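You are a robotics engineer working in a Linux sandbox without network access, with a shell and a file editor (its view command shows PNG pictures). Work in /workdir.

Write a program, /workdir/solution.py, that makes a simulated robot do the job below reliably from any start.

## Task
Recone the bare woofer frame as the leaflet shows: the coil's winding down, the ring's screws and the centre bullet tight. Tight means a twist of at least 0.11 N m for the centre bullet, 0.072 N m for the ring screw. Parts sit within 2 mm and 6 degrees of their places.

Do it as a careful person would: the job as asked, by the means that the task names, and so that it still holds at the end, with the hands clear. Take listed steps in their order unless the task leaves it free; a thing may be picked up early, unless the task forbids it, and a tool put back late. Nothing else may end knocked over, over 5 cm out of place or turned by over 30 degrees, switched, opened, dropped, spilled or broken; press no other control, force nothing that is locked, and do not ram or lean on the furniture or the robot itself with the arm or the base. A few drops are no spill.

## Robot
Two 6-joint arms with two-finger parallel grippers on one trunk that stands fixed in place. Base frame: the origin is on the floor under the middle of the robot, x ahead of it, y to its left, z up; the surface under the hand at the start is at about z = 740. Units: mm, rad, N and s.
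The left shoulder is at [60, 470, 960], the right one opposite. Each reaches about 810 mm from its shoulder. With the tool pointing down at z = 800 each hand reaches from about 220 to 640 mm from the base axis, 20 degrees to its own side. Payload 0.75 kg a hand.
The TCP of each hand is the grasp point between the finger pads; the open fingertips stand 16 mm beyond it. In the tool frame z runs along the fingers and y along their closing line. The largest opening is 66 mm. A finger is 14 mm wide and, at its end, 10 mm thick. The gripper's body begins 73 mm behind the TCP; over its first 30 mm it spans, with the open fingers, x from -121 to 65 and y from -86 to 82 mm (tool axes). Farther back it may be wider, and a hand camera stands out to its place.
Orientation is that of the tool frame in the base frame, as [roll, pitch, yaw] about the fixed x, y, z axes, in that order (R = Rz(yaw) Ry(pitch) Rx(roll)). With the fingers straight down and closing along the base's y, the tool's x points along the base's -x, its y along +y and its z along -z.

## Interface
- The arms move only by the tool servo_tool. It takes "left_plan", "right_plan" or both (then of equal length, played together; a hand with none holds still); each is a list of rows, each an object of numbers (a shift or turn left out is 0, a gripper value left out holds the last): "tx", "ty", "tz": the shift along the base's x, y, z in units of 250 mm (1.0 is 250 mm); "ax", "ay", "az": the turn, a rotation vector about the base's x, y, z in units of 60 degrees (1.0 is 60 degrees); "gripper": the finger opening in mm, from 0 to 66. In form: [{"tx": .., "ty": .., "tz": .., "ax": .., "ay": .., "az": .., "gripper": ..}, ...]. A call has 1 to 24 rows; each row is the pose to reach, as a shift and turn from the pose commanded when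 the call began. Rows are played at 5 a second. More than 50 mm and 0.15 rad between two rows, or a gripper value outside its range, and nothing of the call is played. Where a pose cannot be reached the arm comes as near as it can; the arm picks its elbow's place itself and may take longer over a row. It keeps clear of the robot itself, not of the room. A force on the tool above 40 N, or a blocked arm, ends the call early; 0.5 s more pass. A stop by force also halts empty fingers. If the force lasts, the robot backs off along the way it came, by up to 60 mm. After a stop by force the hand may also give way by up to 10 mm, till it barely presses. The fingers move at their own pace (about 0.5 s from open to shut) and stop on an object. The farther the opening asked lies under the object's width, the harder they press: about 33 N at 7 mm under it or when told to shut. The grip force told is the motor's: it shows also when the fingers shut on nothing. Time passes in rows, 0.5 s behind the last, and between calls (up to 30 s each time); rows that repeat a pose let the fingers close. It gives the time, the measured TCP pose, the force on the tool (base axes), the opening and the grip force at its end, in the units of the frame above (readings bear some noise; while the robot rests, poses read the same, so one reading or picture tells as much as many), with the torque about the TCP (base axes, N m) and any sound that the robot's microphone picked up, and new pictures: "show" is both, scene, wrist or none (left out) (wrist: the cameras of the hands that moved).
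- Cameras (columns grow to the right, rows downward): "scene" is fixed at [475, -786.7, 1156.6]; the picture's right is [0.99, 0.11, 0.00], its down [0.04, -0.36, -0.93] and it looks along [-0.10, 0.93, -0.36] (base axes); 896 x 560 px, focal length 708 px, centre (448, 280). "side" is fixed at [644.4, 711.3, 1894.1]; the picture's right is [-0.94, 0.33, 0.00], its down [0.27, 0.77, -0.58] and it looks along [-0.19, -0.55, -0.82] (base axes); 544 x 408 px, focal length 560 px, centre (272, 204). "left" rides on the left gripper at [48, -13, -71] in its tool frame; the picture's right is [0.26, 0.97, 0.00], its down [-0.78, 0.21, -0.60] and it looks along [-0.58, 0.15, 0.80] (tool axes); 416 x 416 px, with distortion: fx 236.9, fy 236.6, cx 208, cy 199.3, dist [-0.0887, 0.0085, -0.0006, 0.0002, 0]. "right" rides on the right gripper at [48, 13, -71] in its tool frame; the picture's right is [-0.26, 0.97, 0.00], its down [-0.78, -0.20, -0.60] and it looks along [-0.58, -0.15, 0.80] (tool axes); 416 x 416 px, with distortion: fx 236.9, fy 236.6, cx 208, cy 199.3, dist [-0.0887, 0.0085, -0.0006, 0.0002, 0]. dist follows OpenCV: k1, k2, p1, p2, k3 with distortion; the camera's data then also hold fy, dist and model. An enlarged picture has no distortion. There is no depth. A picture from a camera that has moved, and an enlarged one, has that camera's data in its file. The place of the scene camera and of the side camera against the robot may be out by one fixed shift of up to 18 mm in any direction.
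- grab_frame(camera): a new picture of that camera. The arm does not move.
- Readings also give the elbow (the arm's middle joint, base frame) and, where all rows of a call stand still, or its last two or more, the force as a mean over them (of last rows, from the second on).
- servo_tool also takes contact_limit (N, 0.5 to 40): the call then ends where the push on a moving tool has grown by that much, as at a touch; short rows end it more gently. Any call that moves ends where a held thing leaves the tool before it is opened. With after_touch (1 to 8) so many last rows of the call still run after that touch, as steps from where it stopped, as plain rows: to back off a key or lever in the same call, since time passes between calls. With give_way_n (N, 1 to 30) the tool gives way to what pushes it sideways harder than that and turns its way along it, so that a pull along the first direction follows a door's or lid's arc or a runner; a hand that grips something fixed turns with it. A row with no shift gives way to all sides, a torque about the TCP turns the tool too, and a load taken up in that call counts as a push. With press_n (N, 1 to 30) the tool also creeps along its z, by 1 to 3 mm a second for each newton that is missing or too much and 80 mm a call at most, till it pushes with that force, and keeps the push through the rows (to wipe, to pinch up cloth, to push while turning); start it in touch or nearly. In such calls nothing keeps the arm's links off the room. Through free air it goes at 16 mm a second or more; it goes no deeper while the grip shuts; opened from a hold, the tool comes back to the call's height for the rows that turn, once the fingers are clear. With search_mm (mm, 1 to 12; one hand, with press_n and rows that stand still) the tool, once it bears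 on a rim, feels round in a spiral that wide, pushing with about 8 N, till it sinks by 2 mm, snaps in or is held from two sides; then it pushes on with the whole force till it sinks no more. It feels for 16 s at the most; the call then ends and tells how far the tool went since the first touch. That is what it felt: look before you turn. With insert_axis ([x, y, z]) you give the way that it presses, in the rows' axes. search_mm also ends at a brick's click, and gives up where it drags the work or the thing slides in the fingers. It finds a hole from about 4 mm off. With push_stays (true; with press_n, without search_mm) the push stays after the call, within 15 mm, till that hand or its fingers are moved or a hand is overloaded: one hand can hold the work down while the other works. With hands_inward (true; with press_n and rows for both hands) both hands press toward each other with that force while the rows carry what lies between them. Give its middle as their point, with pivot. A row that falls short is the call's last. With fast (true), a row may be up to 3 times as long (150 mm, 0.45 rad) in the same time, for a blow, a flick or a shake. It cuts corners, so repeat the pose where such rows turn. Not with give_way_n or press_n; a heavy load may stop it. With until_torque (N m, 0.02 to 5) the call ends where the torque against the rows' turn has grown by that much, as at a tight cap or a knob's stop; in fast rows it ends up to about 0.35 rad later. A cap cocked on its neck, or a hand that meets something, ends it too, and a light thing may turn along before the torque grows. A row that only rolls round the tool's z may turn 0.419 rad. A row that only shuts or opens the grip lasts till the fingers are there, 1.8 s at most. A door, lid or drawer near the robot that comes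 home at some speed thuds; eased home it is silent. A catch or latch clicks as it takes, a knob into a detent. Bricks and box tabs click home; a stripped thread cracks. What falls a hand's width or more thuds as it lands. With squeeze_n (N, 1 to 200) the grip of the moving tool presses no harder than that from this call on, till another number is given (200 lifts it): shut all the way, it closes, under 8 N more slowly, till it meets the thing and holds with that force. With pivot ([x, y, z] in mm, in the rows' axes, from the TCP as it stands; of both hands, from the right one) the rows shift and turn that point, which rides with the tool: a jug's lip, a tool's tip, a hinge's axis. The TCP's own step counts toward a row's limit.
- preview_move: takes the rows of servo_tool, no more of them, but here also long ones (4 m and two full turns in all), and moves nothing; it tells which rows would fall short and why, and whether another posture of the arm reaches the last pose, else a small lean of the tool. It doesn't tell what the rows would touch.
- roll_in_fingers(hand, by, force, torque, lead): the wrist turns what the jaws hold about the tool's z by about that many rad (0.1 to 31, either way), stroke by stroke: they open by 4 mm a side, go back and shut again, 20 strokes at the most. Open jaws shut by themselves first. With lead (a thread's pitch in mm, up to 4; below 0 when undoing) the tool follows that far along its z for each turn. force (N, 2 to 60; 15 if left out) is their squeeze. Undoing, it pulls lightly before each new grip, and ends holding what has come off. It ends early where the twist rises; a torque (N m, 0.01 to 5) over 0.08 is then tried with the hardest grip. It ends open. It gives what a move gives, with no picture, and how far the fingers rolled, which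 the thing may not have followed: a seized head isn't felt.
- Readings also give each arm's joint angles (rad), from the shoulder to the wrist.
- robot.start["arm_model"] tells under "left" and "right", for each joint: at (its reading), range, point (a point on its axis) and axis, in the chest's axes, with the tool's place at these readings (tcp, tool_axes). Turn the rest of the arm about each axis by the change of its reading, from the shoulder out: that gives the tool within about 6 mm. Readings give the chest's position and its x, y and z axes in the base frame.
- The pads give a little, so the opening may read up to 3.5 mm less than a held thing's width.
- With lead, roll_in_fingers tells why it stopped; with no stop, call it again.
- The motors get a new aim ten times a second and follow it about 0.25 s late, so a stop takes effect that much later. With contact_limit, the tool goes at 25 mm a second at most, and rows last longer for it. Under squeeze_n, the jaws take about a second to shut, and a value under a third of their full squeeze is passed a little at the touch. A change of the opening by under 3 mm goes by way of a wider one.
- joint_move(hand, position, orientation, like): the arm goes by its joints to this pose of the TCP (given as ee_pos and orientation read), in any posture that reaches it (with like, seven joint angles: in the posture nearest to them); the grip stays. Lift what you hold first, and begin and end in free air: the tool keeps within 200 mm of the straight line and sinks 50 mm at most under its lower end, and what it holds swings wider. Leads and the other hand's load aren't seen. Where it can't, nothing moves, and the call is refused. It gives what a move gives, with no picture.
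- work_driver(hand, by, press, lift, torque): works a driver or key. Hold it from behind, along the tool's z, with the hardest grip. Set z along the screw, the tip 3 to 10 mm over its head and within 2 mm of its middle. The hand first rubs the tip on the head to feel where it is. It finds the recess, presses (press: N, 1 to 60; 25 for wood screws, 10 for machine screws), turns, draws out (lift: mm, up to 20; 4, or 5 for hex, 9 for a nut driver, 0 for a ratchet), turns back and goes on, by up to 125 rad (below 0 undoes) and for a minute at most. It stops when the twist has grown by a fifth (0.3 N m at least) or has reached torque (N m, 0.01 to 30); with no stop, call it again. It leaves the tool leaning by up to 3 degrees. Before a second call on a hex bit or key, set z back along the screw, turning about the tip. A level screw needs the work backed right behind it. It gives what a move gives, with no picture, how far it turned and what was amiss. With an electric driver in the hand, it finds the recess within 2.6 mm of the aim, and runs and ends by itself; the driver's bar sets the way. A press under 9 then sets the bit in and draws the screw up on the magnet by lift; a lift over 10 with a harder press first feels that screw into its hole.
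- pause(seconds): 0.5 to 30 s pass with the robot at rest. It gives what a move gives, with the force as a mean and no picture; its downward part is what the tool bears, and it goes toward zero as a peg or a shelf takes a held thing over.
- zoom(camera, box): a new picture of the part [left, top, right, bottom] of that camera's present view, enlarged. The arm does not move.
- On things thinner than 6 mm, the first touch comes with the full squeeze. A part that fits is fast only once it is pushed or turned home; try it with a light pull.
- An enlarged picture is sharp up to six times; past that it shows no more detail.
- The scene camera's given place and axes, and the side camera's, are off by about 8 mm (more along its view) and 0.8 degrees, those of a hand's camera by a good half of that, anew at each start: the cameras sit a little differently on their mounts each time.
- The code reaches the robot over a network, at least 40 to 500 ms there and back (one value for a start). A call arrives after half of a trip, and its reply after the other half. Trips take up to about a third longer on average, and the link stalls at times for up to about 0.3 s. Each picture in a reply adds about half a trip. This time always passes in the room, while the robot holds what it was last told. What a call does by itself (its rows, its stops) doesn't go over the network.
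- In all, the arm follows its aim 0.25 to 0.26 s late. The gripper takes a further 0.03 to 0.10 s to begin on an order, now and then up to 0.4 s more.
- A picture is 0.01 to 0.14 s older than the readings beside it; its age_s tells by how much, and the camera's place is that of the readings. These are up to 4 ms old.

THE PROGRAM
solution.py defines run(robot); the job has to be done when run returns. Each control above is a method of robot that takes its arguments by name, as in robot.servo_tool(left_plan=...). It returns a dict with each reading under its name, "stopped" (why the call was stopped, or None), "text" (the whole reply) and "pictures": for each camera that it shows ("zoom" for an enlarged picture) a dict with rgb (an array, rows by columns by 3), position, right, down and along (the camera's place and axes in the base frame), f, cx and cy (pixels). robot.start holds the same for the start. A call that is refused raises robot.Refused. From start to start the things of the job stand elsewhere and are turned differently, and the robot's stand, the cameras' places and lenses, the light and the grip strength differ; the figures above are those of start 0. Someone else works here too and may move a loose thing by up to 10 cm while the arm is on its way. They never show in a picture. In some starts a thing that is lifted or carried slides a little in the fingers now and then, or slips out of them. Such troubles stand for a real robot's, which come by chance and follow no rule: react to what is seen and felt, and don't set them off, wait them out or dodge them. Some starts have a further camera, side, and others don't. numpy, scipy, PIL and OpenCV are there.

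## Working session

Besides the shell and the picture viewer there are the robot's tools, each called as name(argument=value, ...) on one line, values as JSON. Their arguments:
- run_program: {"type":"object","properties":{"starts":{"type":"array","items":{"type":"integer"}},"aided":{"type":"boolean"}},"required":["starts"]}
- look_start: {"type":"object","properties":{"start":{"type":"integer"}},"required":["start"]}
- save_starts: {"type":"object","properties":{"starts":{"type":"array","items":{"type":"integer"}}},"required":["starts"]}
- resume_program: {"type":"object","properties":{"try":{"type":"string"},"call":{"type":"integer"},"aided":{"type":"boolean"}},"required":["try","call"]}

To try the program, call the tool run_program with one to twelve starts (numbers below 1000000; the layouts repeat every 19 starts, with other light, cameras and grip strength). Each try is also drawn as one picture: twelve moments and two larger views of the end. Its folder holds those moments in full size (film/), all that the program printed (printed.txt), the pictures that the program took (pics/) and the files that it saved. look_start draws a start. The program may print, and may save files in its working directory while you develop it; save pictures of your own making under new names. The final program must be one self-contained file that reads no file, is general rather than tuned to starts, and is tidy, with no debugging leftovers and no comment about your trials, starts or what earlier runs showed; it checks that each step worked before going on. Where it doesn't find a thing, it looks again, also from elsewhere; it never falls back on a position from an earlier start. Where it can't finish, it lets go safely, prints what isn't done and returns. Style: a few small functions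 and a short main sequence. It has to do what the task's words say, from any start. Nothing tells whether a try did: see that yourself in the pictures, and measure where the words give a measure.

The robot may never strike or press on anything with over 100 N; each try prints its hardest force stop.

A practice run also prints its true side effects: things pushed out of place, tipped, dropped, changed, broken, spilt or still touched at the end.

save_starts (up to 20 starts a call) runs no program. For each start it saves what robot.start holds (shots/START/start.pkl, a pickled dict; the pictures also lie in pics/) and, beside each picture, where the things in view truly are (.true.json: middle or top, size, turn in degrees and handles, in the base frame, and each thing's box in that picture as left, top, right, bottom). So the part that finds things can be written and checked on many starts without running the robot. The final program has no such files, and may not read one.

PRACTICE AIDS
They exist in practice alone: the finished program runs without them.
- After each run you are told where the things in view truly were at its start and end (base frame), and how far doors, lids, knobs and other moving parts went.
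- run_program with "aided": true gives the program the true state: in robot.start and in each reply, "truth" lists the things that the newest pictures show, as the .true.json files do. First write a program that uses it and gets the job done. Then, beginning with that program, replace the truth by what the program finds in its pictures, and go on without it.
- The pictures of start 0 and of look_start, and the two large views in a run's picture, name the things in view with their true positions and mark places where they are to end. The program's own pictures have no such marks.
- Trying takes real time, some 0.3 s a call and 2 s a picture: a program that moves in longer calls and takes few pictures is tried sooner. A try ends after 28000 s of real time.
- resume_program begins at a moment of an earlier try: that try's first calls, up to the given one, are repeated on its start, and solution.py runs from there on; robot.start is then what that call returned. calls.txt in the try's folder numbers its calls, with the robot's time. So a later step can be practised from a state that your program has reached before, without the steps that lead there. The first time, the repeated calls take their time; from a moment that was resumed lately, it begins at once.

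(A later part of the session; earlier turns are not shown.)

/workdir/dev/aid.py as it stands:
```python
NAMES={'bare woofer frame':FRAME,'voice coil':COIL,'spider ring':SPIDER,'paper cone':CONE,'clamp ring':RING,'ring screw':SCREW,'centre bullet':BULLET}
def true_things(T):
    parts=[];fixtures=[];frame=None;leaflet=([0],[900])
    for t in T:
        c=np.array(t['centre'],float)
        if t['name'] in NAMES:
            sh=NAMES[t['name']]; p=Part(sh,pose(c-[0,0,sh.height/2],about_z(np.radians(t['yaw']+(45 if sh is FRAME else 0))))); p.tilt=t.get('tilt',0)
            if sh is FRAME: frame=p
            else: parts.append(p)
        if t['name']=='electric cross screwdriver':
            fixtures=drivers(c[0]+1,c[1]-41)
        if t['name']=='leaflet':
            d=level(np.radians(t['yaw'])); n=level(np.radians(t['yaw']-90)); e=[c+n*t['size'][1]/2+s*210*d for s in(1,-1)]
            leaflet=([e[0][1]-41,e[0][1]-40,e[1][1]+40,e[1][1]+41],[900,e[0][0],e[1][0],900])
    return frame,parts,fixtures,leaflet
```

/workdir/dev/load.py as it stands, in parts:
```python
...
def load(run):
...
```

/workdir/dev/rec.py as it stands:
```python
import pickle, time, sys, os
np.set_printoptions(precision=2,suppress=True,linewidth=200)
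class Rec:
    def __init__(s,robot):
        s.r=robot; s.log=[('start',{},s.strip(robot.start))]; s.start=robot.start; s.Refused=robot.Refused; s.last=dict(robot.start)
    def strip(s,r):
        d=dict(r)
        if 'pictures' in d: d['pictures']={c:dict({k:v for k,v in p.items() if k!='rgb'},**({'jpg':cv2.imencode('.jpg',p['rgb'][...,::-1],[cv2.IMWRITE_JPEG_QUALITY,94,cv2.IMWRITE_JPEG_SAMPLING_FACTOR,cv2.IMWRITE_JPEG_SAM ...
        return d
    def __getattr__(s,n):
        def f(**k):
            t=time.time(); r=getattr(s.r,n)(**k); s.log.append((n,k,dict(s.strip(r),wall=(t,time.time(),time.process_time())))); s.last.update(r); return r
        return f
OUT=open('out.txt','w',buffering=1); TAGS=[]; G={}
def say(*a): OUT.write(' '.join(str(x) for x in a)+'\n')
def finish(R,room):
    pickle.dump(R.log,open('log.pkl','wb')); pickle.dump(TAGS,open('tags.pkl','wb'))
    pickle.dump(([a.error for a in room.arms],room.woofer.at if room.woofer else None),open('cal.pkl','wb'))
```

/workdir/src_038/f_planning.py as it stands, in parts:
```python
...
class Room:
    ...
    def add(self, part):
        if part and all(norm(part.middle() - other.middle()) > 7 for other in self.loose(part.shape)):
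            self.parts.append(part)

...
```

```bash
cd /workdir; for f in runs/03[58]_start*/out.txt; do awk -v f=$f '/^> tighten/{t=$0; last=""} /ST turned/{last=$3} /left the tool|TROUBLE|!! /{ if(t!="") print substr(f,6,12), "last",last, substr($0,1,150)} /^> (carry|pick)/{t=""}' $f; done | cut -c1-190; for f in runs/03[58]_start*/out.txt; do echo $f $(grep -c . $f) $(grep '^> ' $f | tail -1); done
```

```text
035_start190 last 35.89     !! 598 ['stopped in row 10 (right hand): the torque grew by the amount asked; the commanded pose is now the measured one']
035_start190 last 38.45     !! 604 ['stopped in row 10 (right hand): the torque grew by the amount asked; the commanded pose is now the measured one']
035_start190 last 41.33     !! 610 ['stopped in row 5 (right hand): the torque grew by the amount asked; the commanded pose is now the measured one']
035_start190 last 35.87     !! 683 ['stopped in row 6 (right hand): the torque grew by the amount asked; the commanded pose is now the measured one']
035_start190 last 36.94     !! 689 ['stopped in row 5 (right hand): the torque grew by the amount asked; the commanded pose is now the measured one']
035_start190 last 35.88     !! 775 ['stopped in row 8 (right hand): the torque grew by the amount asked; the commanded pose is now the measured one']
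035_start190 last 41.60     !! 788 ['stopped in row 4 (right hand): the torque grew by the amount asked; the commanded pose is now the measured one']
035_start190 last 41.78     !! 795 ['stopped in row 4 (right hand): the torque grew by the amount asked; the commanded pose is now the measured one']
035_start190 last 32.29     !! 865 ['stopped in row 10 (left hand): the torque grew by the amount asked; the commanded pose is now the measured one']
035_start190 last 34.90     !! 871 ['stopped in row 5 (left hand): the torque grew by the amount asked; the commanded pose is now the measured one']
035_start190 last 21.51     !! 973 ['stopped in row 11 (right hand): the torque grew by the amount asked; the commanded pose is now the measured one']
035_start190 last 25.10     !! 981 ['stopped in row 5 (right hand): the torque grew by the amount asked; the commanded pose is now the measured one']
035_start192 last 32.29     !! 537 ['stopped in row 6 (left hand): the torque grew by the amount asked; the commanded pose is now the measured one']
035_start192 last 33.36     !! 544 ['stopped in row 9 (left hand): the torque grew by the amount asked; the commanded pose is now the measured one']
035_start192 last 35.40     !! 550 ['stopped in row 5 (left hand): the torque grew by the amount asked; the commanded pose is now the measured one']
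035_start192 last 32.27     !! 617 ['stopped in row 10 (left hand): the torque grew by the amount asked; the commanded pose is now the measured one']
035_start192 last 34.41     !! 623 ['stopped in row 9 (left hand): the torque grew by the amount asked; the commanded pose is now the measured one']
035_start192 last 36.92     !! 632 ['stopped in row 5 (left hand): the torque grew by the amount asked; the commanded pose is now the measured one']
035_start192 last 35.87     !! 705 ['stopped in row 11 (left hand): the torque grew by the amount asked; the commanded pose is now the measured one']
035_start192 last 39.06     !! 711 ['stopped in row 4 (left hand): the torque grew by the amount asked; the commanded pose is now the measured one']
035_start192 last 35.86     !! 791 ['stopped in row 6 (left hand): the torque grew by the amount asked; the commanded pose is now the measured one']
035_start192 last 36.87     !! 800 ['stopped in row 6 (left hand): the torque grew by the amount asked; the commanded pose is now the measured one']
035_start192 last 37.91     !! 806 ['stopped in row 4 (left hand): the torque grew by the amount asked; the commanded pose is now the measured one']
035_start192 last 25.09     !! 910 ['stopped in row 10 (left hand): the torque grew by the amount asked; the commanded pose is now the measured one']
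035_start192 last 27.70     !! 917 ['stopped in row 5 (left hand): the torque grew by the amount asked; the commanded pose is now the measured one']
035_start193 last 35.88     !! 636 ['stopped in row 8 (right hand): the torque grew by the amount asked; the commanded pose is now the measured one']
035_start193 last 38.02     !! 642 ['stopped in row 4 (right hand): the torque grew by the amount asked; the commanded pose is now the measured one']
035_start193 last 32.26     !! 722 ['stopped in row 8 (right hand): the torque grew by the amount asked; the commanded pose is now the measured one']
035_start193 last 33.83     !! 729 ['stopped in row 6 (right hand): the torque grew by the amount asked; the commanded pose is now the measured one']
035_start193 last 32.27     !! 795 ['stopped in row 5 (right hand): the torque grew by the amount asked; the commanded pose is now the measured one']
035_start193 last 32.69     !! 803 ['stopped in row 10 (right hand): the torque grew by the amount asked; the commanded pose is now the measured one']
035_start193 last 35.39     !! 809 ['stopped in row 4 (right hand): the torque grew by the amount asked; the commanded pose is now the measured one']
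035_start193 last 32.28     !! 906 ['stopped in row 10 (left hand): the torque grew by the amount asked; the commanded pose is now the measured one']
035_start193 last 35.17     !! 913 ['stopped in row 5 (left hand): the torque grew by the amount asked; the commanded pose is now the measured one']
035_start193 last 25.10     !! 1041 ['stopped in row 5 (right hand): the torque grew by the amount asked; the commanded pose is now the measured one']
035_start193 last 25.31     !! 1047 ['stopped in row 5 (right hand): the torque grew by the amount asked; the commanded pose is now the measured one']
035_start197 last 39.46     !! 557 ['stopped in row 5 (right hand): the torque grew by the amount asked; the commanded pose is now the measured one']
035_start197 last 35.87     !! 665 ['stopped in row 10 (right hand): the torque grew by the amount asked; the commanded pose is now the measured one']
035_start197 last 38.62     !! 671 ['stopped in row 11 (right hand): the torque grew by the amount asked; the commanded pose is now the measured one']
035_start197 last 41.72     !! 678 ['stopped in row 4 (right hand): the torque grew by the amount asked; the commanded pose is now the measured one']
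035_start197 last 32.30     !! 742 ['stopped in row 7 (left hand): the torque grew by the amount asked; the commanded pose is now the measured one']
035_start197 last 33.76     !! 748 ['stopped in row 6 (left hand): the torque grew by the amount asked; the commanded pose is now the measured one']
035_start197 last 34.80     !! 754 ['stopped in row 5 (left hand): the torque grew by the amount asked; the commanded pose is now the measured one']
035_start197 last 35.91     !! 843 ['stopped in row 9 (right hand): the torque grew by the amount asked; the commanded pose is now the measured one']
035_start197 last 38.41     !! 847 ['stopped in row 3 (right hand): the held thing left the tool; the commanded pose is now the measured one']
035_start197 last 38.41     !! 852 ['stopped in row 6 (right hand): the torque grew by the amount asked; the commanded pose is now the measured one']
035_start197 last 39.42     !! 859 ['stopped in row 4 (right hand): the torque grew by the amount asked; the commanded pose is now the measured one']
035_start197 last 21.52     !! 1042 ['stopped in row 11 (left hand): the torque grew by the amount asked; the commanded pose is now the measured one']
035_start197 last 24.93     !! 1048 ['stopped in row 4 (left hand): the torque grew by the amount asked; the commanded pose is now the measured one']
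035_start198 last 35.87     !! 529 ['stopped in row 11 (right hand): the torque grew by the amount asked; the commanded pose is now the measured one']
035_start198 last 39.05     !! 536 ['stopped in row 4 (right hand): the torque grew by the amount asked; the commanded pose is now the measured one']
035_start198 last 39.46     !! 613 ['stopped in row 5 (right hand): the torque grew by the amount asked; the commanded pose is now the measured one']
035_start198 last 39.62     !! 620 ['stopped in row 11 (right hand): the torque grew by the amount asked; the commanded pose is now the measured one']
035_start198 last 42.64     !! 626 ['stopped in row 8 (right hand): the torque grew by the amount asked; the commanded pose is now the measured one']
035_start198 last 44.45     !! 632 ['stopped in row 5 (right hand): the torque grew by the amount asked; the commanded pose is now the measured one']
035_start198 last 35.89     !! 705 ['stopped in row 11 (right hand): the torque grew by the amount asked; the commanded pose is now the measured one']
035_start198 last 39.21     !! 714 ['stopped in row 6 (right hand): the torque grew by the amount asked; the commanded pose is now the measured one']
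035_start198 last 40.37     !! 720 ['stopped in row 8 (right hand): the torque grew by the amount asked; the commanded pose is now the measured one']
035_start198 last 41.78     !! 726 ['stopped in row 5 (right hand): the torque grew by the amount asked; the commanded pose is now the measured one']
035_start198 last 35.88     !! 798 ['stopped in row 9 (right hand): the torque grew by the amount asked; the commanded pose is now the measured one']
035_start198 last 38.18     !! 804 ['stopped in row 4 (right hand): the torque grew by the amount asked; the commanded pose is now the measured one']
035_start198 last 25.09     !! 900 ['stopped in row 9 (right hand): the torque grew by the amount asked; the commanded pose is now the measured one']
035_start198 last 27.62     !! 906 ['stopped in row 5 (right hand): the torque grew by the amount asked; the commanded pose is now the measured one']
035_start199 last 32.29     !! 547 ['stopped in row 6 (right hand): the torque grew by the amount asked; the commanded pose is now the measured one']
035_start199 last 33.57     !! 553 ['stopped in row 7 (right hand): the torque grew by the amount asked; the commanded pose is now the measured one']
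035_start199 last 35.26     !! 559 ['stopped in row 4 (right hand): the torque grew by the amount asked; the commanded pose is now the measured one']
035_start199 last 32.29     !! 628 ['stopped in row 6 (left hand): the torque grew by the amount asked; the commanded pose is now the measured one']
035_start199 last 33.36     !! 634 ['stopped in row 6 (left hand): the torque grew by the amount asked; the commanded pose is now the measured one']
035_start199 last 34.68     !! 641 ['stopped in row 11 (left hand): the torque grew by the amount asked; the commanded pose is now the measured one']
035_start199 last 37.44     !! 647 ['stopped in row 4 (left hand): the torque grew by the amount asked; the commanded pose is now the measured one']
035_start199 last 35.87     !! 730 ['stopped in row 7 (right hand): the torque grew by the amount asked; the commanded pose is now the measured one']
035_start199 last 37.26     !! 736 ['stopped in row 4 (right hand): the torque grew by the amount asked; the commanded pose is now the measured one']
035_start199 last 35.87     !! 830 ['stopped in row 7 (left hand): the torque grew by the amount asked; the commanded pose is now the measured one']
035_start199 last 37.44     !! 839 ['stopped in row 4 (left hand): the torque grew by the amount asked; the commanded pose is now the measured one']
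035_start199 last 25.10     !! 952 ['stopped in row 4 (right hand): the torque grew by the amount asked; the commanded pose is now the measured one']
035_start199 last 25.20     !! 961 ['stopped in row 5 (right hand): the torque grew by the amount asked; the commanded pose is now the measured one']
035_start200 last 35.87     !! 601 ['stopped in row 9 (left hand): the torque grew by the amount asked; the commanded pose is now the measured one']
035_start200 last 38.38     !! 608 ['stopped in row 5 (left hand): the torque grew by the amount asked; the commanded pose is now the measured one']
035_start200 last 32.28     !! 681 ['stopped in row 10 (right hand): the torque grew by the amount asked; the commanded pose is now the measured one']
035_start200 last 34.88     !! 687 ['stopped in row 5 (right hand): the torque grew by the amount asked; the commanded pose is now the measured one']
035_start200 last 32.27     !! 758 ['stopped in row 6 (left hand): the torque grew by the amount asked; the commanded pose is now the measured one']
035_start200 last 33.44     !! 767 ['stopped in row 6 (left hand): the torque grew by the amount asked; the commanded pose is now the measured one']
035_start200 last 34.52     !! 776 ['stopped in row 5 (left hand): the torque grew by the amount asked; the commanded pose is now the measured one']
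035_start200 last 32.29     !! 850 ['stopped in row 11 (right hand): the torque grew by the amount asked; the commanded pose is now the measured one']
035_start200 last 35.75     !! 859 ['stopped in row 11 (right hand): the torque grew by the amount asked; the commanded pose is now the measured one']
035_start200 last 39.07     !! 868 ['stopped in row 4 (right hand): the torque grew by the amount asked; the commanded pose is now the measured one']
035_start200 last 25.10     !! 973 ['stopped in row 5 (left hand): the torque grew by the amount asked; the commanded pose is now the measured one']
035_start200 last 25.30     !! 979 ['stopped in row 5 (left hand): the torque grew by the amount asked; the commanded pose is now the measured one']
035_start202 last 39.46     !! 549 ['stopped in row 5 (right hand): the torque grew by the amount asked; the commanded pose is now the measured one']
035_start202 last 35.88     !! 635 ['stopped in row 11 (right hand): the torque grew by the amount asked; the commanded pose is now the measured one']
035_start202 last 35.85     !! 724 ['stopped in row 9 (right hand): the torque grew by the amount asked; the commanded pose is now the measured one']
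035_start202 last 38.42     !! 730 ['stopped in row 7 (right hand): the torque grew by the amount asked; the commanded pose is now the measured one']
035_start202 last 39.80     !! 736 ['stopped in row 5 (right hand): the torque grew by the amount asked; the commanded pose is now the measured one']
035_start202 last 32.29     !! 813 ['stopped in row 5 (left hand): the torque grew by the amount asked; the commanded pose is now the measured one']
035_start202 last 36.83     !! 825 ['stopped in row 9 (left hand): the torque grew by the amount asked; the commanded pose is now the measured one']
035_start202 last 39.10     !! 831 ['stopped in row 5 (left hand): the torque grew by the amount asked; the commanded pose is now the measured one']
035_start202 last 25.08     !! 940 ['stopped in row 6 (right hand): the torque grew by the amount asked; the commanded pose is now the measured one']
035_start202 last 26.14     !! 946 ['stopped in row 5 (right hand): the torque grew by the amount asked; the commanded pose is now the measured one']
035_start204 last 35.87     !! 685 ['stopped in row 7 (right hand): the torque grew by the amount asked; the commanded pose is now the measured one']
035_start204 last 37.57     !! 691 ['stopped in row 10 (right hand): the torque grew by the amount asked; the commanded pose is now the measured one']
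035_start204 last 39.94     !! 700 ['stopped in row 4 (right hand): the torque grew by the amount asked; the commanded pose is now the measured one']
< truncated lines 102-216 >
038_start214 last 53.85     !! 727 ['stopped in row 5 (left hand): the torque grew by the amount asked; the commanded pose is now the measured one']
038_start214 last 46.62     !! 838 ['stopped in row 10 (left hand): the held thing left the tool; the commanded pose is now the measured one']
038_start214 last 50.21 < TROUBLE tighten the fingers missed the screw
038_start214 last 48.95     !! 892 ['stopped in row 11 (left hand): the torque grew by the amount asked; the commanded pose is now the measured one']
038_start214 last 52.53     !! 901 ['stopped in row 4 (left hand): the torque grew by the amount asked; the commanded pose is now the measured one']
038_start214 last 50.20     !! 1023 ['stopped in row 5 (left hand): the torque grew by the amount asked; the commanded pose is now the measured one']
038_start214 last 53.79     !! 1031 ['stopped in row 9 (left hand): the torque grew by the amount asked; the commanded pose is now the measured one']
038_start214 last 57.38     !! 1041 ['stopped in row 8 (left hand): the torque grew by the amount asked; the commanded pose is now the measured one']
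038_start214 last 60.97     !! 1048 ['stopped in row 5 (left hand): the torque grew by the amount asked; the commanded pose is now the measured one']
038_start214 last 24.13     !! 1168 ['stopped in row 14 (left hand): the torque grew by the amount asked; the commanded pose is now the measured one']
038_start214 last 24.87     !! 1175 ['stopped in row 5 (left hand): the torque grew by the amount asked; the commanded pose is now the measured one']
038_start215 last 50.21     !! 685 ['stopped in row 7 (right hand): the torque grew by the amount asked; the commanded pose is now the measured one']
038_start215 last 53.80     !! 692 ['stopped in row 9 (right hand): the torque grew by the amount asked; the commanded pose is now the measured one']
038_start215 last 50.20     !! 809 ['stopped in row 4 (right hand): the torque grew by the amount asked; the commanded pose is now the measured one']
038_start215 last 53.80     !! 816 ['stopped in row 5 (right hand): the torque grew by the amount asked; the commanded pose is now the measured one']
038_start215 last 50.18     !! 937 ['stopped in row 9 (right hand): the torque grew by the amount asked; the commanded pose is now the measured one']
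038_start215 last 53.77     !! 944 ['stopped in row 6 (right hand): the torque grew by the amount asked; the commanded pose is now the measured one']
038_start215 last 57.36     !! 954 ['stopped in row 4 (right hand): the torque grew by the amount asked; the commanded pose is now the measured one']
038_start215 last 50.22     !! 1079 ['stopped in row 8 (right hand): the torque grew by the amount asked; the commanded pose is now the measured one']
038_start215 last 53.81     !! 1089 ['stopped in row 4 (right hand): the torque grew by the amount asked; the commanded pose is now the measured one']
038_start215 last 24.12     !! 1208 ['stopped in row 18 (right hand): the torque grew by the amount asked; the commanded pose is now the measured one']
038_start215 last 25.09     !! 1215 ['stopped in row 5 (right hand): the torque grew by the amount asked; the commanded pose is now the measured one']
038_start216 last 50.20     !! 692 ['stopped in row 6 (right hand): the torque grew by the amount asked; the commanded pose is now the measured one']
038_start216 last 53.79     !! 699 ['stopped in row 6 (right hand): the torque grew by the amount asked; the commanded pose is now the measured one']
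038_start216 last 57.37     !! 707 ['stopped in row 6 (right hand): the torque grew by the amount asked; the commanded pose is now the measured one']
038_start216 last 60.96     !! 717 ['stopped in row 7 (right hand): the torque grew by the amount asked; the commanded pose is now the measured one']
038_start216 last 64.55     !! 727 ['stopped in row 4 (right hand): the torque grew by the amount asked; the commanded pose is now the measured one']
038_start216 last 50.18     !! 846 ['stopped in row 6 (right hand): the torque grew by the amount asked; the commanded pose is now the measured one']
038_start216 last 53.77     !! 856 ['stopped in row 4 (right hand): the torque grew by the amount asked; the commanded pose is now the measured one']
038_start216 last 50.22     !! 962 ['stopped in row 5 (right hand): the torque grew by the amount asked; the commanded pose is now the measured one']
038_start216 last 53.81     !! 969 ['stopped in row 5 (right hand): the torque grew by the amount asked; the commanded pose is now the measured one']
038_start216 last 50.22     !! 1084 ['stopped in row 4 (right hand): the torque grew by the amount asked; the commanded pose is now the measured one']
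038_start216 last 57.41     !! 1100 ['stopped in row 4 (right hand): the torque grew by the amount asked; the commanded pose is now the measured one']
038_start216 last 57.41     !! 1102 ['stopped in row 10 (right hand): the held thing left the tool; the commanded pose is now the measured one']
038_start216 last 59.63 < TROUBLE tighten the right arm refused a move (row 1 steps farther than a row can; nothing moved)
038_start216 last 48.96     !! 1153 ['stopped in row 5 (right hand): the torque grew by the amount asked; the commanded pose is now the measured one']
038_start216 last 52.55     !! 1161 ['stopped in row 4 (right hand): the torque grew by the amount asked; the commanded pose is now the measured one']
038_start216 last 24.15     !! 1342 ['stopped in row 23 (right hand): the torque grew by the amount asked; the commanded pose is now the measured one']
038_start216 last 25.44     !! 1349 ['stopped in row 5 (right hand): the torque grew by the amount asked; the commanded pose is now the measured one']
038_start220 last 50.24     !! 610 ['stopped in row 4 (left hand): the torque grew by the amount asked; the commanded pose is now the measured one']
038_start220 last 53.83     !! 617 ['stopped in row 4 (left hand): the torque grew by the amount asked; the commanded pose is now the measured one']
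038_start220 last 50.19     !! 733 ['stopped in row 4 (left hand): the torque grew by the amount asked; the commanded pose is now the measured one']
038_start220 last 53.78     !! 743 ['stopped in row 4 (left hand): the torque grew by the amount asked; the commanded pose is now the measured one']
038_start220 last 53.78     !! 745 ['stopped in row 6 (left hand): the held thing left the tool; the commanded pose is now the measured one']
038_start220 last 54.40 < TROUBLE tighten the left arm refused a move (row 1 steps farther than a row can; nothing moved)
038_start220 last 48.95     !! 789 ['stopped in row 6 (left hand): the torque grew by the amount asked; the commanded pose is now the measured one']
038_start220 last 52.54     !! 799 ['stopped in row 5 (left hand): the torque grew by the amount asked; the commanded pose is now the measured one']
038_start220 last 50.20     !! 926 ['stopped in row 4 (left hand): the torque grew by the amount asked; the commanded pose is now the measured one']
038_start220 last 53.79     !! 933 ['stopped in row 4 (left hand): the torque grew by the amount asked; the commanded pose is now the measured one']
038_start220 last 50.21     !! 1044 ['stopped in row 11 (left hand): the torque grew by the amount asked; the commanded pose is now the measured one']
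038_start220 last 53.80     !! 1054 ['stopped in row 6 (left hand): the torque grew by the amount asked; the commanded pose is now the measured one']
038_start220 last 25.47     !! 1175 ['stopped in row 24 (left hand): the torque grew by the amount asked; the commanded pose is now the measured one']
038_start220 last 26.85     !! 1182 ['stopped in row 5 (left hand): the torque grew by the amount asked; the commanded pose is now the measured one']
038_start222 last 50.21     !! 709 ['stopped in row 5 (right hand): the torque grew by the amount asked; the commanded pose is now the measured one']
038_start222 last 53.81     !! 719 ['stopped in row 4 (right hand): the torque grew by the amount asked; the commanded pose is now the measured one']
038_start222 last 43.05     !! 822 ['stopped in row 1 (left hand): the force on the tool passed its limit at 40 N (the readings are from after the stop); the commanded pose i
038_start222 last 50.22     !! 839 ['stopped in row 6 (left hand): the torque grew by the amount asked; the commanded pose is now the measured one']
038_start222 last 53.81     !! 849 ['stopped in row 4 (left hand): the torque grew by the amount asked; the commanded pose is now the measured one']
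038_start222 last 50.23     !! 955 ['stopped in row 4 (right hand): the torque grew by the amount asked; the commanded pose is now the measured one']
038_start222 last 53.83     !! 965 ['stopped in row 4 (right hand): the torque grew by the amount asked; the commanded pose is now the measured one']
038_start222 last 50.16     !! 1115 ['stopped in row 5 (left hand): the held thing left the tool; the commanded pose is now the measured one']
038_start222 last 53.75 < TROUBLE tighten the fingers missed the screw
038_start222 last      !! 1142 ['stopped in row 3 (left hand): the force on the tool passed its limit at 40 N (the readings are from after the stop); the commanded pose 
038_start222 last      !! 1147 ['left hand out of reach, approached as far as the arm can: row 6 (row 6: joint 2 at its end (1 is at the shoulder); short by 1.0 mm and 0
038_start222 last 41.78 < TROUBLE tighten the fingers missed the screw
038_start222 last  < TROUBLE take_stance no arm can turn the screw
038_start222 last  < TROUBLE tighten no arm can turn the screw
038_start222 last 45.35     !! 1231 ['stopped in row 8 (left hand): the held thing left the tool; the commanded pose is now the measured one']
038_start222 last 48.94 < TROUBLE tighten the fingers missed the screw
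038_start223 last 50.21     !! 630 ['stopped in row 4 (right hand): the torque grew by the amount asked; the commanded pose is now the measured one']
038_start223 last 53.80     !! 640 ['stopped in row 4 (right hand): the torque grew by the amount asked; the commanded pose is now the measured one']
038_start223 last 50.19     !! 745 ['stopped in row 4 (left hand): the torque grew by the amount asked; the commanded pose is now the measured one']
038_start223 last 53.79     !! 752 ['stopped in row 4 (left hand): the torque grew by the amount asked; the commanded pose is now the measured one']
038_start223 last 50.18     !! 868 ['stopped in row 9 (right hand): the torque grew by the amount asked; the commanded pose is now the measured one']
038_start223 last 53.77     !! 875 ['stopped in row 4 (right hand): the torque grew by the amount asked; the commanded pose is now the measured one']
038_start223 last 50.22     !! 993 ['stopped in row 4 (left hand): the torque grew by the amount asked; the commanded pose is now the measured one']
038_start223 last 53.82     !! 1003 ['stopped in row 4 (left hand): the torque grew by the amount asked; the commanded pose is now the measured one']
038_start223 last 25.46     !! 1131 ['stopped in row 11 (right hand): the torque grew by the amount asked; the commanded pose is now the measured one']
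038_start223 last 26.02     !! 1138 ['stopped in row 5 (right hand): the torque grew by the amount asked; the commanded pose is now the measured one']
038_start226 last 50.21     !! 626 ['stopped in row 7 (right hand): the torque grew by the amount asked; the commanded pose is now the measured one']
038_start226 last 57.38     !! 638 ['stopped in row 8 (right hand): the torque grew by the amount asked; the commanded pose is now the measured one']
038_start226 last 50.18     !! 757 ['stopped in row 4 (left hand): the torque grew by the amount asked; the commanded pose is now the measured one']
038_start226 last 53.77     !! 764 ['stopped in row 4 (left hand): the torque grew by the amount asked; the commanded pose is now the measured one']
038_start226 last 50.19     !! 892 ['stopped in row 4 (right hand): the torque grew by the amount asked; the commanded pose is now the measured one']
038_start226 last 53.77     !! 899 ['stopped in row 5 (right hand): the torque grew by the amount asked; the commanded pose is now the measured one']
038_start226 last 50.19     !! 1054 ['stopped in row 5 (left hand): the torque grew by the amount asked; the commanded pose is now the measured one']
038_start226 last 53.77     !! 1064 ['stopped in row 4 (left hand): the torque grew by the amount asked; the commanded pose is now the measured one']
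038_start226 last 28.10     !! 1215 ['stopped in row 10 (right hand): the torque grew by the amount asked; the commanded pose is now the measured one']
038_start226 last 28.59     !! 1222 ['stopped in row 5 (right hand): the torque grew by the amount asked; the commanded pose is now the measured one']
runs/035_start190/out.txt 961 > sighted 987 t 1888.9 w 3221 cpu 189 right bullet
runs/035_start192/out.txt 916 > sighted 923 t 1485.2 w 2855 cpu 168 left bullet
runs/035_start193/out.txt 950 > sighted 1053 t 1753.0 w 3001 cpu 188 right bullet
runs/035_start197/out.txt 971 > sighted 1054 t 1822.3 w 3039 cpu 169 left bullet
runs/035_start198/out.txt 925 > examine 916 t 1419.8 w 2506 cpu 165 bullet [368. -81. 766.]
runs/035_start199/out.txt 918 > sighted 967 t 1866.5 w 3289 cpu 166 right bullet
runs/035_start200/out.txt 986 > examine 989 t 1610.3 w 3210 cpu 179 bullet [375. 23. 766.]
runs/035_start202/out.txt 936 > sighted 952 t 1640.7 w 2797 cpu 171 right bullet
runs/035_start204/out.txt 973 > sighted 1073 t 1952.2 w 3303 cpu 250 right bullet
runs/035_start205/out.txt 962 > sighted 1011 t 1576.2 w 3324 cpu 161 left bullet
runs/035_start206/out.txt 904 > sighted 963 t 1708.9 w 3009 cpu 159 right bullet
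runs/035_start208/out.txt 999 > examine 1079 t 1783.1 w 3530 cpu 323 bullet [368. 4. 766.]
runs/038_start209/out.txt 1081 > sighted 1217 t 1887.9 w 4447 cpu 110 right bullet
runs/038_start210/out.txt 1191 > take_stance 1505 t 3104.1 w 5975 cpu 248 bullet [ 0. 0. 67.] t0
runs/038_start211/out.txt 1053 > sighted 1148 t 1621.2 w 4224 cpu 88 left bullet
runs/038_start212/out.txt 1130 > examine 1226 t 1753.9 w 3407 cpu 103 bullet [369. -14. 766.]
runs/038_start213/out.txt 1102 > sighted 1286 t 1953.8 w 5418 cpu 87 left bullet
runs/038_start214/out.txt 1067 > sighted 1182 t 1772.3 w 4724 cpu 89 left bullet
runs/038_start215/out.txt 1137 > sighted 1222 t 1799.1 w 4025 cpu 100 right bullet
runs/038_start216/out.txt 1171 > sighted 1356 t 2155.3 w 4936 cpu 109 right bullet
runs/038_start220/out.txt 1026 > sighted 1189 t 2073.3 w 5360 cpu 91 left bullet
runs/038_start222/out.txt 1084 > draw_near 1177 t 1768.6 w 4350 cpu 92 screw [68. 0. 73.] t0
runs/038_start223/out.txt 1030 > sighted 1145 t 2014.7 w 4183 cpu 93 right bullet
runs/038_start226/out.txt 1090 > sighted 1229 t 2061.4 w 4526 cpu 93 right bullet
```

```bash
cd /workdir; for s in 220 223; do echo == $s; grep -n "^> tighten\|ST turned" runs/038_start$s/out.txt | awk '/tighten/{print} /ST/{print $4,$6,$(NF-6),$(NF-5),$(NF-4),$(NF-3),$(NF-2),$(NF-1)}' | tail -22; done; echo; grep "^> " runs/038_start210/out.txt | cut -c1-110 | awk 'NR%4==0' | head -60
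```

```text
== 220
25.11 False t0', '[346.0, 60.0, 776.0] y177 t0']
28.71 False t0', '[347.0, 60.0, 776.0] y177 t0']
32.29 False t0', '[347.0, 60.0, 776.0] y176 t0']
35.88 False t0', '[347.0, 60.0, 776.0] y176 t0']
39.46 False t0', '[347.0, 60.0, 776.0] y176 t0']
43.04 False t0', '[347.0, 60.0, 776.0] y176 t0']
46.62 False t0', '[347.0, 60.0, 776.0] y176 t0']
50.21 False t0', '[347.0, 60.0, 776.0] y176 t0']
53.80 True t0', '[347.0, 60.0, 776.0] y176 t0']
57.40 True t0', '[347.0, 60.0, 776.0] y176 t0']
951:> tighten 1110 t 1911.2 w 4921 cpu 89 bullet [ 0.  0. 67.] t0
3.58 False t0', '[348.0, 59.0, 776.0] y92 t0']
7.17 False t0', '[348.0, 59.0, 776.0] y92 t0']
10.76 False t0', '[348.0, 59.0, 776.0] y92 t0']
14.36 False t0', '[348.0, 59.0, 776.0] y92 t0']
17.95 False t0', '[348.0, 59.0, 776.0] y91 t0']
21.53 False t0', '[348.0, 59.0, 776.0] y91 t0']
22.84 False t0', '[348.0, 59.0, 776.0] y91 t0']
24.16 False t0', '[348.0, 59.0, 776.0] y91 t0']
25.47 False t0', '[348.0, 59.0, 776.0] y91 t0']
26.85 True t0', '[348.0, 59.0, 776.0] y91 t0']
27.05 True t0', '[348.0, 59.0, 776.0] y91 t0']
== 223
25.13 False t0', '[365.0, -11.0, 776.0] y-5 t0']
28.72 False t0', '[366.0, -11.0, 776.0] y-6 t0']
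32.31 False t0', '[366.0, -11.0, 776.0] y-6 t0']
35.89 False t0', '[365.0, -11.0, 776.0] y-5 t0']
39.47 False t0', '[364.0, -10.0, 776.0] y-5 t0']
43.06 False t0', '[365.0, -11.0, 776.0] y-7 t0']
46.64 False t0', '[365.0, -10.0, 776.0] y-7 t0']
50.22 False t0', '[365.0, -9.0, 776.0] y-7 t0']
53.82 True t0', '[365.0, -8.0, 776.0] y-7 t0']
57.40 True t0', '[365.0, -7.0, 776.0] y-8 t0']
955:> tighten 1064 t 1846.2 w 3773 cpu 91 bullet [ 0.  0. 67.] t0
3.59 False t0', '[365.0, -8.0, 776.0] y-53 t0']
7.17 False t0', '[365.0, -8.0, 776.0] y-53 t0']
10.75 False t0', '[365.0, -7.0, 776.0] y-54 t0']
14.34 False t0', '[365.0, -7.0, 776.0] y-54 t0']
17.93 False t0', '[365.0, -8.0, 776.0] y-54 t0']
21.52 False t0', '[365.0, -8.0, 776.0] y-54 t0']
22.83 False t0', '[365.0, -7.0, 776.0] y-54 t0']
24.14 False t0', '[365.0, -7.0, 776.0] y-54 t0']
25.46 False t0', '[365.0, -7.0, 776.0] y-54 t0']
26.02 True t0', '[365.0, -7.0, 776.0] y-54 t0']
26.15 True t0', '[365.0, -7.0, 776.0] y-54 t0']

> calibrate 71 t 168.4 w 198 cpu 19
> sighted 151 t 341.5 w 398 cpu 31 left coil
> sighted 199 t 409.8 w 499 cpu 34 left spider
> sighted 242 t 473.1 w 596 cpu 37 left cone
> sighted 288 t 548.5 w 710 cpu 40 right ring
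> gather 306 t 593.7 w 761 cpu 46 screw
> examine 372 t 759.8 w 928 cpu 65 screw [672. 498. 740.]
> examine 429 t 912.0 w 1079 cpu 91 screw [392.  23. 804.]
> sighted 485 t 1032.1 w 1216 cpu 108 left screw
> examine 540 t 1166.6 w 1343 cpu 121 screw [590. 498. 740.]
> examine 598 t 1319.6 w 1490 cpu 143 screw [299.  45. 804.]
> insert 646 t 1444.5 w 1609 cpu 162 right
> examine 707 t 1559.4 w 1751 cpu 171 screw [659. 499. 740.]
> examine 771 t 1724.0 w 1925 cpu 197 screw [299.  44. 804.]
> insert 816 t 1839.3 w 2043 cpu 209 left
> examine 876 t 1953.5 w 2193 cpu 217 screw [606. 250. 740.]
> sighted 930 t 2062.3 w 2359 cpu 227 left screw
> tighten 1047 t 2274.3 w 3083 cpu 230 screw [-68.   0.  73.] t0
> take_stance 1165 t 2500.5 w 3963 cpu 232 screw [68.  0. 73.] t0
> sighted 1382 t 2935.6 w 5614 cpu 237 left screw
> sighted 1501 t 3104.1 w 5969 cpu 248 left bullet
```

```bash
cd /workdir; grep -v "^   *roll\|ST turned\|^> \(hover\|travel\|watch\|gauge\|aim\)" runs/038_start210/out.txt | awk '/^> gather/{f=1} f' | grep "^[<>]\|Trying\|TROUBLE" | cut -c1-150 | head -120; ls runs/038_start210; grep -n "stopped" dev/rec.py dev/mock.py | head
```

```text
> gather 306 t 593.7 w 761 cpu 46 screw
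> examine 325 t 636.8 w 802 cpu 48 screw [606. 250. 740.]
< examine None
> examine 340 t 672.9 w 840 cpu 53 screw [692. 496. 740.]
< examine None
> examine 356 t 717.6 w 888 cpu 60 screw [540. 498. 740.]
< examine None
> examine 372 t 759.8 w 928 cpu 65 screw [672. 498. 740.]
< examine None
> examine 388 t 798.7 w 967 cpu 71 screw [413. 117. 804.]
< examine None
> examine 401 t 833.5 w 1002 cpu 78 screw [319. 137. 804.]
< examine None
> examine 416 t 875.9 w 1041 cpu 84 screw [298.  43. 804.]
< examine None
> examine 429 t 912.0 w 1079 cpu 91 screw [392.  23. 804.]
< examine None
> plan 444 t 956.0 w 1125 cpu 101
< plan left screw [489.5 101.5 749. ] t0 tilt 0 span 564 place 0
> pick 444 t 956.0 w 1130 cpu 104 left screw [489.5 101.5 749. ] t0
> insert 460 t 992.0 w 1158 cpu 105 left
> sighted 485 t 1032.1 w 1216 cpu 108 left screw
< sighted screw [413.6 117.2 812.9] t1
> gather 489 t 1032.1 w 1223 cpu 108 screw
> examine 506 t 1075.7 w 1261 cpu 110 screw [622. 498. 740.]
< examine None
> examine 523 t 1121.5 w 1302 cpu 115 screw [557. 499. 740.]
< examine None
> examine 540 t 1166.6 w 1343 cpu 121 screw [590. 498. 740.]
< examine None
> examine 555 t 1209.3 w 1380 cpu 127 screw [636. 498. 740.]
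< examine None
> examine 571 t 1251.0 w 1422 cpu 133 screw [414. 117. 804.]
< examine screw [413.5 116.8 812.6] t1
> examine 586 t 1289.1 w 1454 cpu 135 screw [320. 138. 804.]
< examine None
> examine 598 t 1319.6 w 1490 cpu 143 screw [299.  45. 804.]
< examine None
> examine 610 t 1353.1 w 1525 cpu 152 screw [393.  24. 804.]
< examine None
> plan 627 t 1401.3 w 1569 cpu 159
< plan right screw [377. -83. 749.] t0 tilt 8 span 497 place 1
> pick 627 t 1401.3 w 1570 cpu 161 right screw [377. -83. 749.] t0
> insert 646 t 1444.5 w 1609 cpu 162 right
> sighted 672 t 1484.6 w 1673 cpu 164 right screw
< sighted screw [298.7  44.6 812.9] t1
> gather 676 t 1484.6 w 1680 cpu 165 screw
> examine 693 t 1524.9 w 1717 cpu 166 screw [618. 416. 740.]
< examine None
> examine 707 t 1559.4 w 1751 cpu 171 screw [659. 499. 740.]
< examine None
> examine 724 t 1599.7 w 1792 cpu 178 screw [608. 499. 740.]
< examine None
> examine 741 t 1644.9 w 1837 cpu 183 screw [569. 499. 740.]
< examine None
> examine 758 t 1689.7 w 1885 cpu 189 screw [320. 138. 804.]
< examine None
> examine 771 t 1724.0 w 1925 cpu 197 screw [299.  44. 804.]
< examine screw [298.7  44.7 812.7] t0
> examine 787 t 1769.4 w 1967 cpu 200 screw [393.  23. 804.]
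< examine None
> plan 801 t 1807.8 w 2010 cpu 207
< plan left screw [569.  85. 749.] t0 tilt 24 span 557 place 0
> pick 801 t 1807.8 w 2011 cpu 208 left screw [569.  85. 749.] t0
> insert 816 t 1839.3 w 2043 cpu 209 left
> sighted 841 t 1877.9 w 2110 cpu 211 left screw
< sighted screw [319.4 137.9 812.5] t1
> gather 845 t 1877.9 w 2116 cpu 211 screw
> examine 862 t 1920.3 w 2157 cpu 213 screw [647. 499. 740.]
< examine None
> examine 876 t 1953.5 w 2193 cpu 217 screw [606. 250. 740.]
< examine screw [609.9 250.  743.9] t81
> plan 891 t 1992.9 w 2233 cpu 223
< plan left screw [609.9 250.  743.9] t81 tilt 50 span 505 place 0
> pick 891 t 1992.9 w 2234 cpu 223 left screw [609.9 250.  743.9] t81
> insert 908 t 2026.9 w 2269 cpu 224 left
> sighted 930 t 2062.3 w 2359 cpu 227 left screw
< sighted screw [392.4  22.7 812.6] t1
> tighten 934 t 2062.3 w 2366 cpu 227 screw [ 0. 68. 73.] t0
> take_stance 934 t 2062.3 w 2366 cpu 227 screw [ 0. 68. 73.] t0
< take_stance left z 815.5 sweep 3.6 span 427 tilt 0
> sighted 1043 t 2274.3 w 3076 cpu 229 left screw
< sighted screw [320.2 139.6 807.8] t1
> tighten 1047 t 2274.3 w 3083 cpu 230 screw [-68.   0.  73.] t0
> take_stance 1047 t 2274.3 w 3083 cpu 230 screw [-68.   0.  73.] t0
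< take_stance left z 815.5 sweep 3.6 span 493 tilt 0
> sighted 1161 t 2500.5 w 3956 cpu 232 left screw
< sighted screw [297.1  44.1 807.7] t1
> tighten 1165 t 2500.5 w 3963 cpu 232 screw [68.  0. 73.] t0
> take_stance 1165 t 2500.5 w 3963 cpu 232 screw [68.  0. 73.] t0
< take_stance left z 815.5 sweep 3.6 span 505 tilt 0
> sighted 1275 t 2723.6 w 4877 cpu 235 left screw
< sighted screw [414.5 117.5 807.8] t1
> tighten 1279 t 2723.6 w 4884 cpu 235 screw [ -0. -68.  73.] t0
> take_stance 1279 t 2723.6 w 4884 cpu 235 screw [ -0. -68.  73.] t0
< take_stance left z 815.5 sweep 3.6 span 562 tilt 0
> sighted 1382 t 2935.6 w 5614 cpu 237 left screw
< sighted screw [386.8  23.  807.9] t1
> plan 1386 t 2935.6 w 5620 cpu 238
< plan left bullet [498.5 -89.  777. ] t0 tilt 50 span 555 place 0
> pick 1386 t 2935.6 w 5622 cpu 239 left bullet [498.5 -89.  777. ] t0
> insert 1401 t 2963.9 w 5653 cpu 240 left
> sighted 1501 t 3104.1 w 5969 cpu 248 left bullet
< sighted bullet [354.4  82.2 807.1] t0
> tighten 1505 t 3104.1 w 5975 cpu 248 bullet [ 0.  0. 67.] t0
> take_stance 1505 t 3104.1 w 5975 cpu 248 bullet [ 0.  0. 67.] t0
cal.pkl
calls.txt
film
film.png
log.pkl
out.txt
pics
printed.txt
solution.py
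tags.pkl
dev/mock.py:13:    def out(s,stopped=None):
dev/mock.py:18:        s.calls+=1; return dict(s.r,stopped=stopped)
```

```bash
cd /workdir; python3 - <<'E'
import pickle,glob
f=glob.glob('runs/038_start213/**/log.pkl',recursive=True)+glob.glob('runs/038_start213/*.pkl'); print(f)
L=[]
with open(f[0],'rb') as h:
    try:
        while True: L.append(pickle.load(h))
    except EOFError: pass
if len(L)==1: L=L[0]
print(len(L),type(L[5]))
seen=set()
def walk(x):
    if isinstance(x,dict):
        if x.get('stopped'): seen.add(str(x['stopped'])[:140])
        for v in x.values():
            if isinstance(v,(dict,list,tuple)): walk(v)
    elif isinstance(x,(list,tuple)):
        for v in x:
            if isinstance(v,(dict,list,tuple)): walk(v)
walk(L); print(*seen,sep='\n')
E
```

```text
['runs/038_start213/log.pkl', 'runs/038_start213/cal.pkl', 'runs/038_start213/log.pkl', 'runs/038_start213/tags.pkl']
1294 <class 'tuple'>
stopped in row 11 (left hand): the torque grew by the amount asked; the commanded pose is now the measured one
stopped in row 4 (left hand): the torque grew by the amount asked; the commanded pose is now the measured one
stopped in row 5 (left hand): the held thing left the tool; the commanded pose is now the measured one
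stopped in row 6 (right hand): the torque grew by the amount asked; the commanded pose is now the measured one
stopped in row 4 (right hand): the torque grew by the amount asked; the commanded pose is now the measured one
stopped in row 5 (left hand): the torque grew by the amount asked; the commanded pose is now the measured one
stopped in row 9 (left hand): the held thing left the tool; the commanded pose is now the measured one
```

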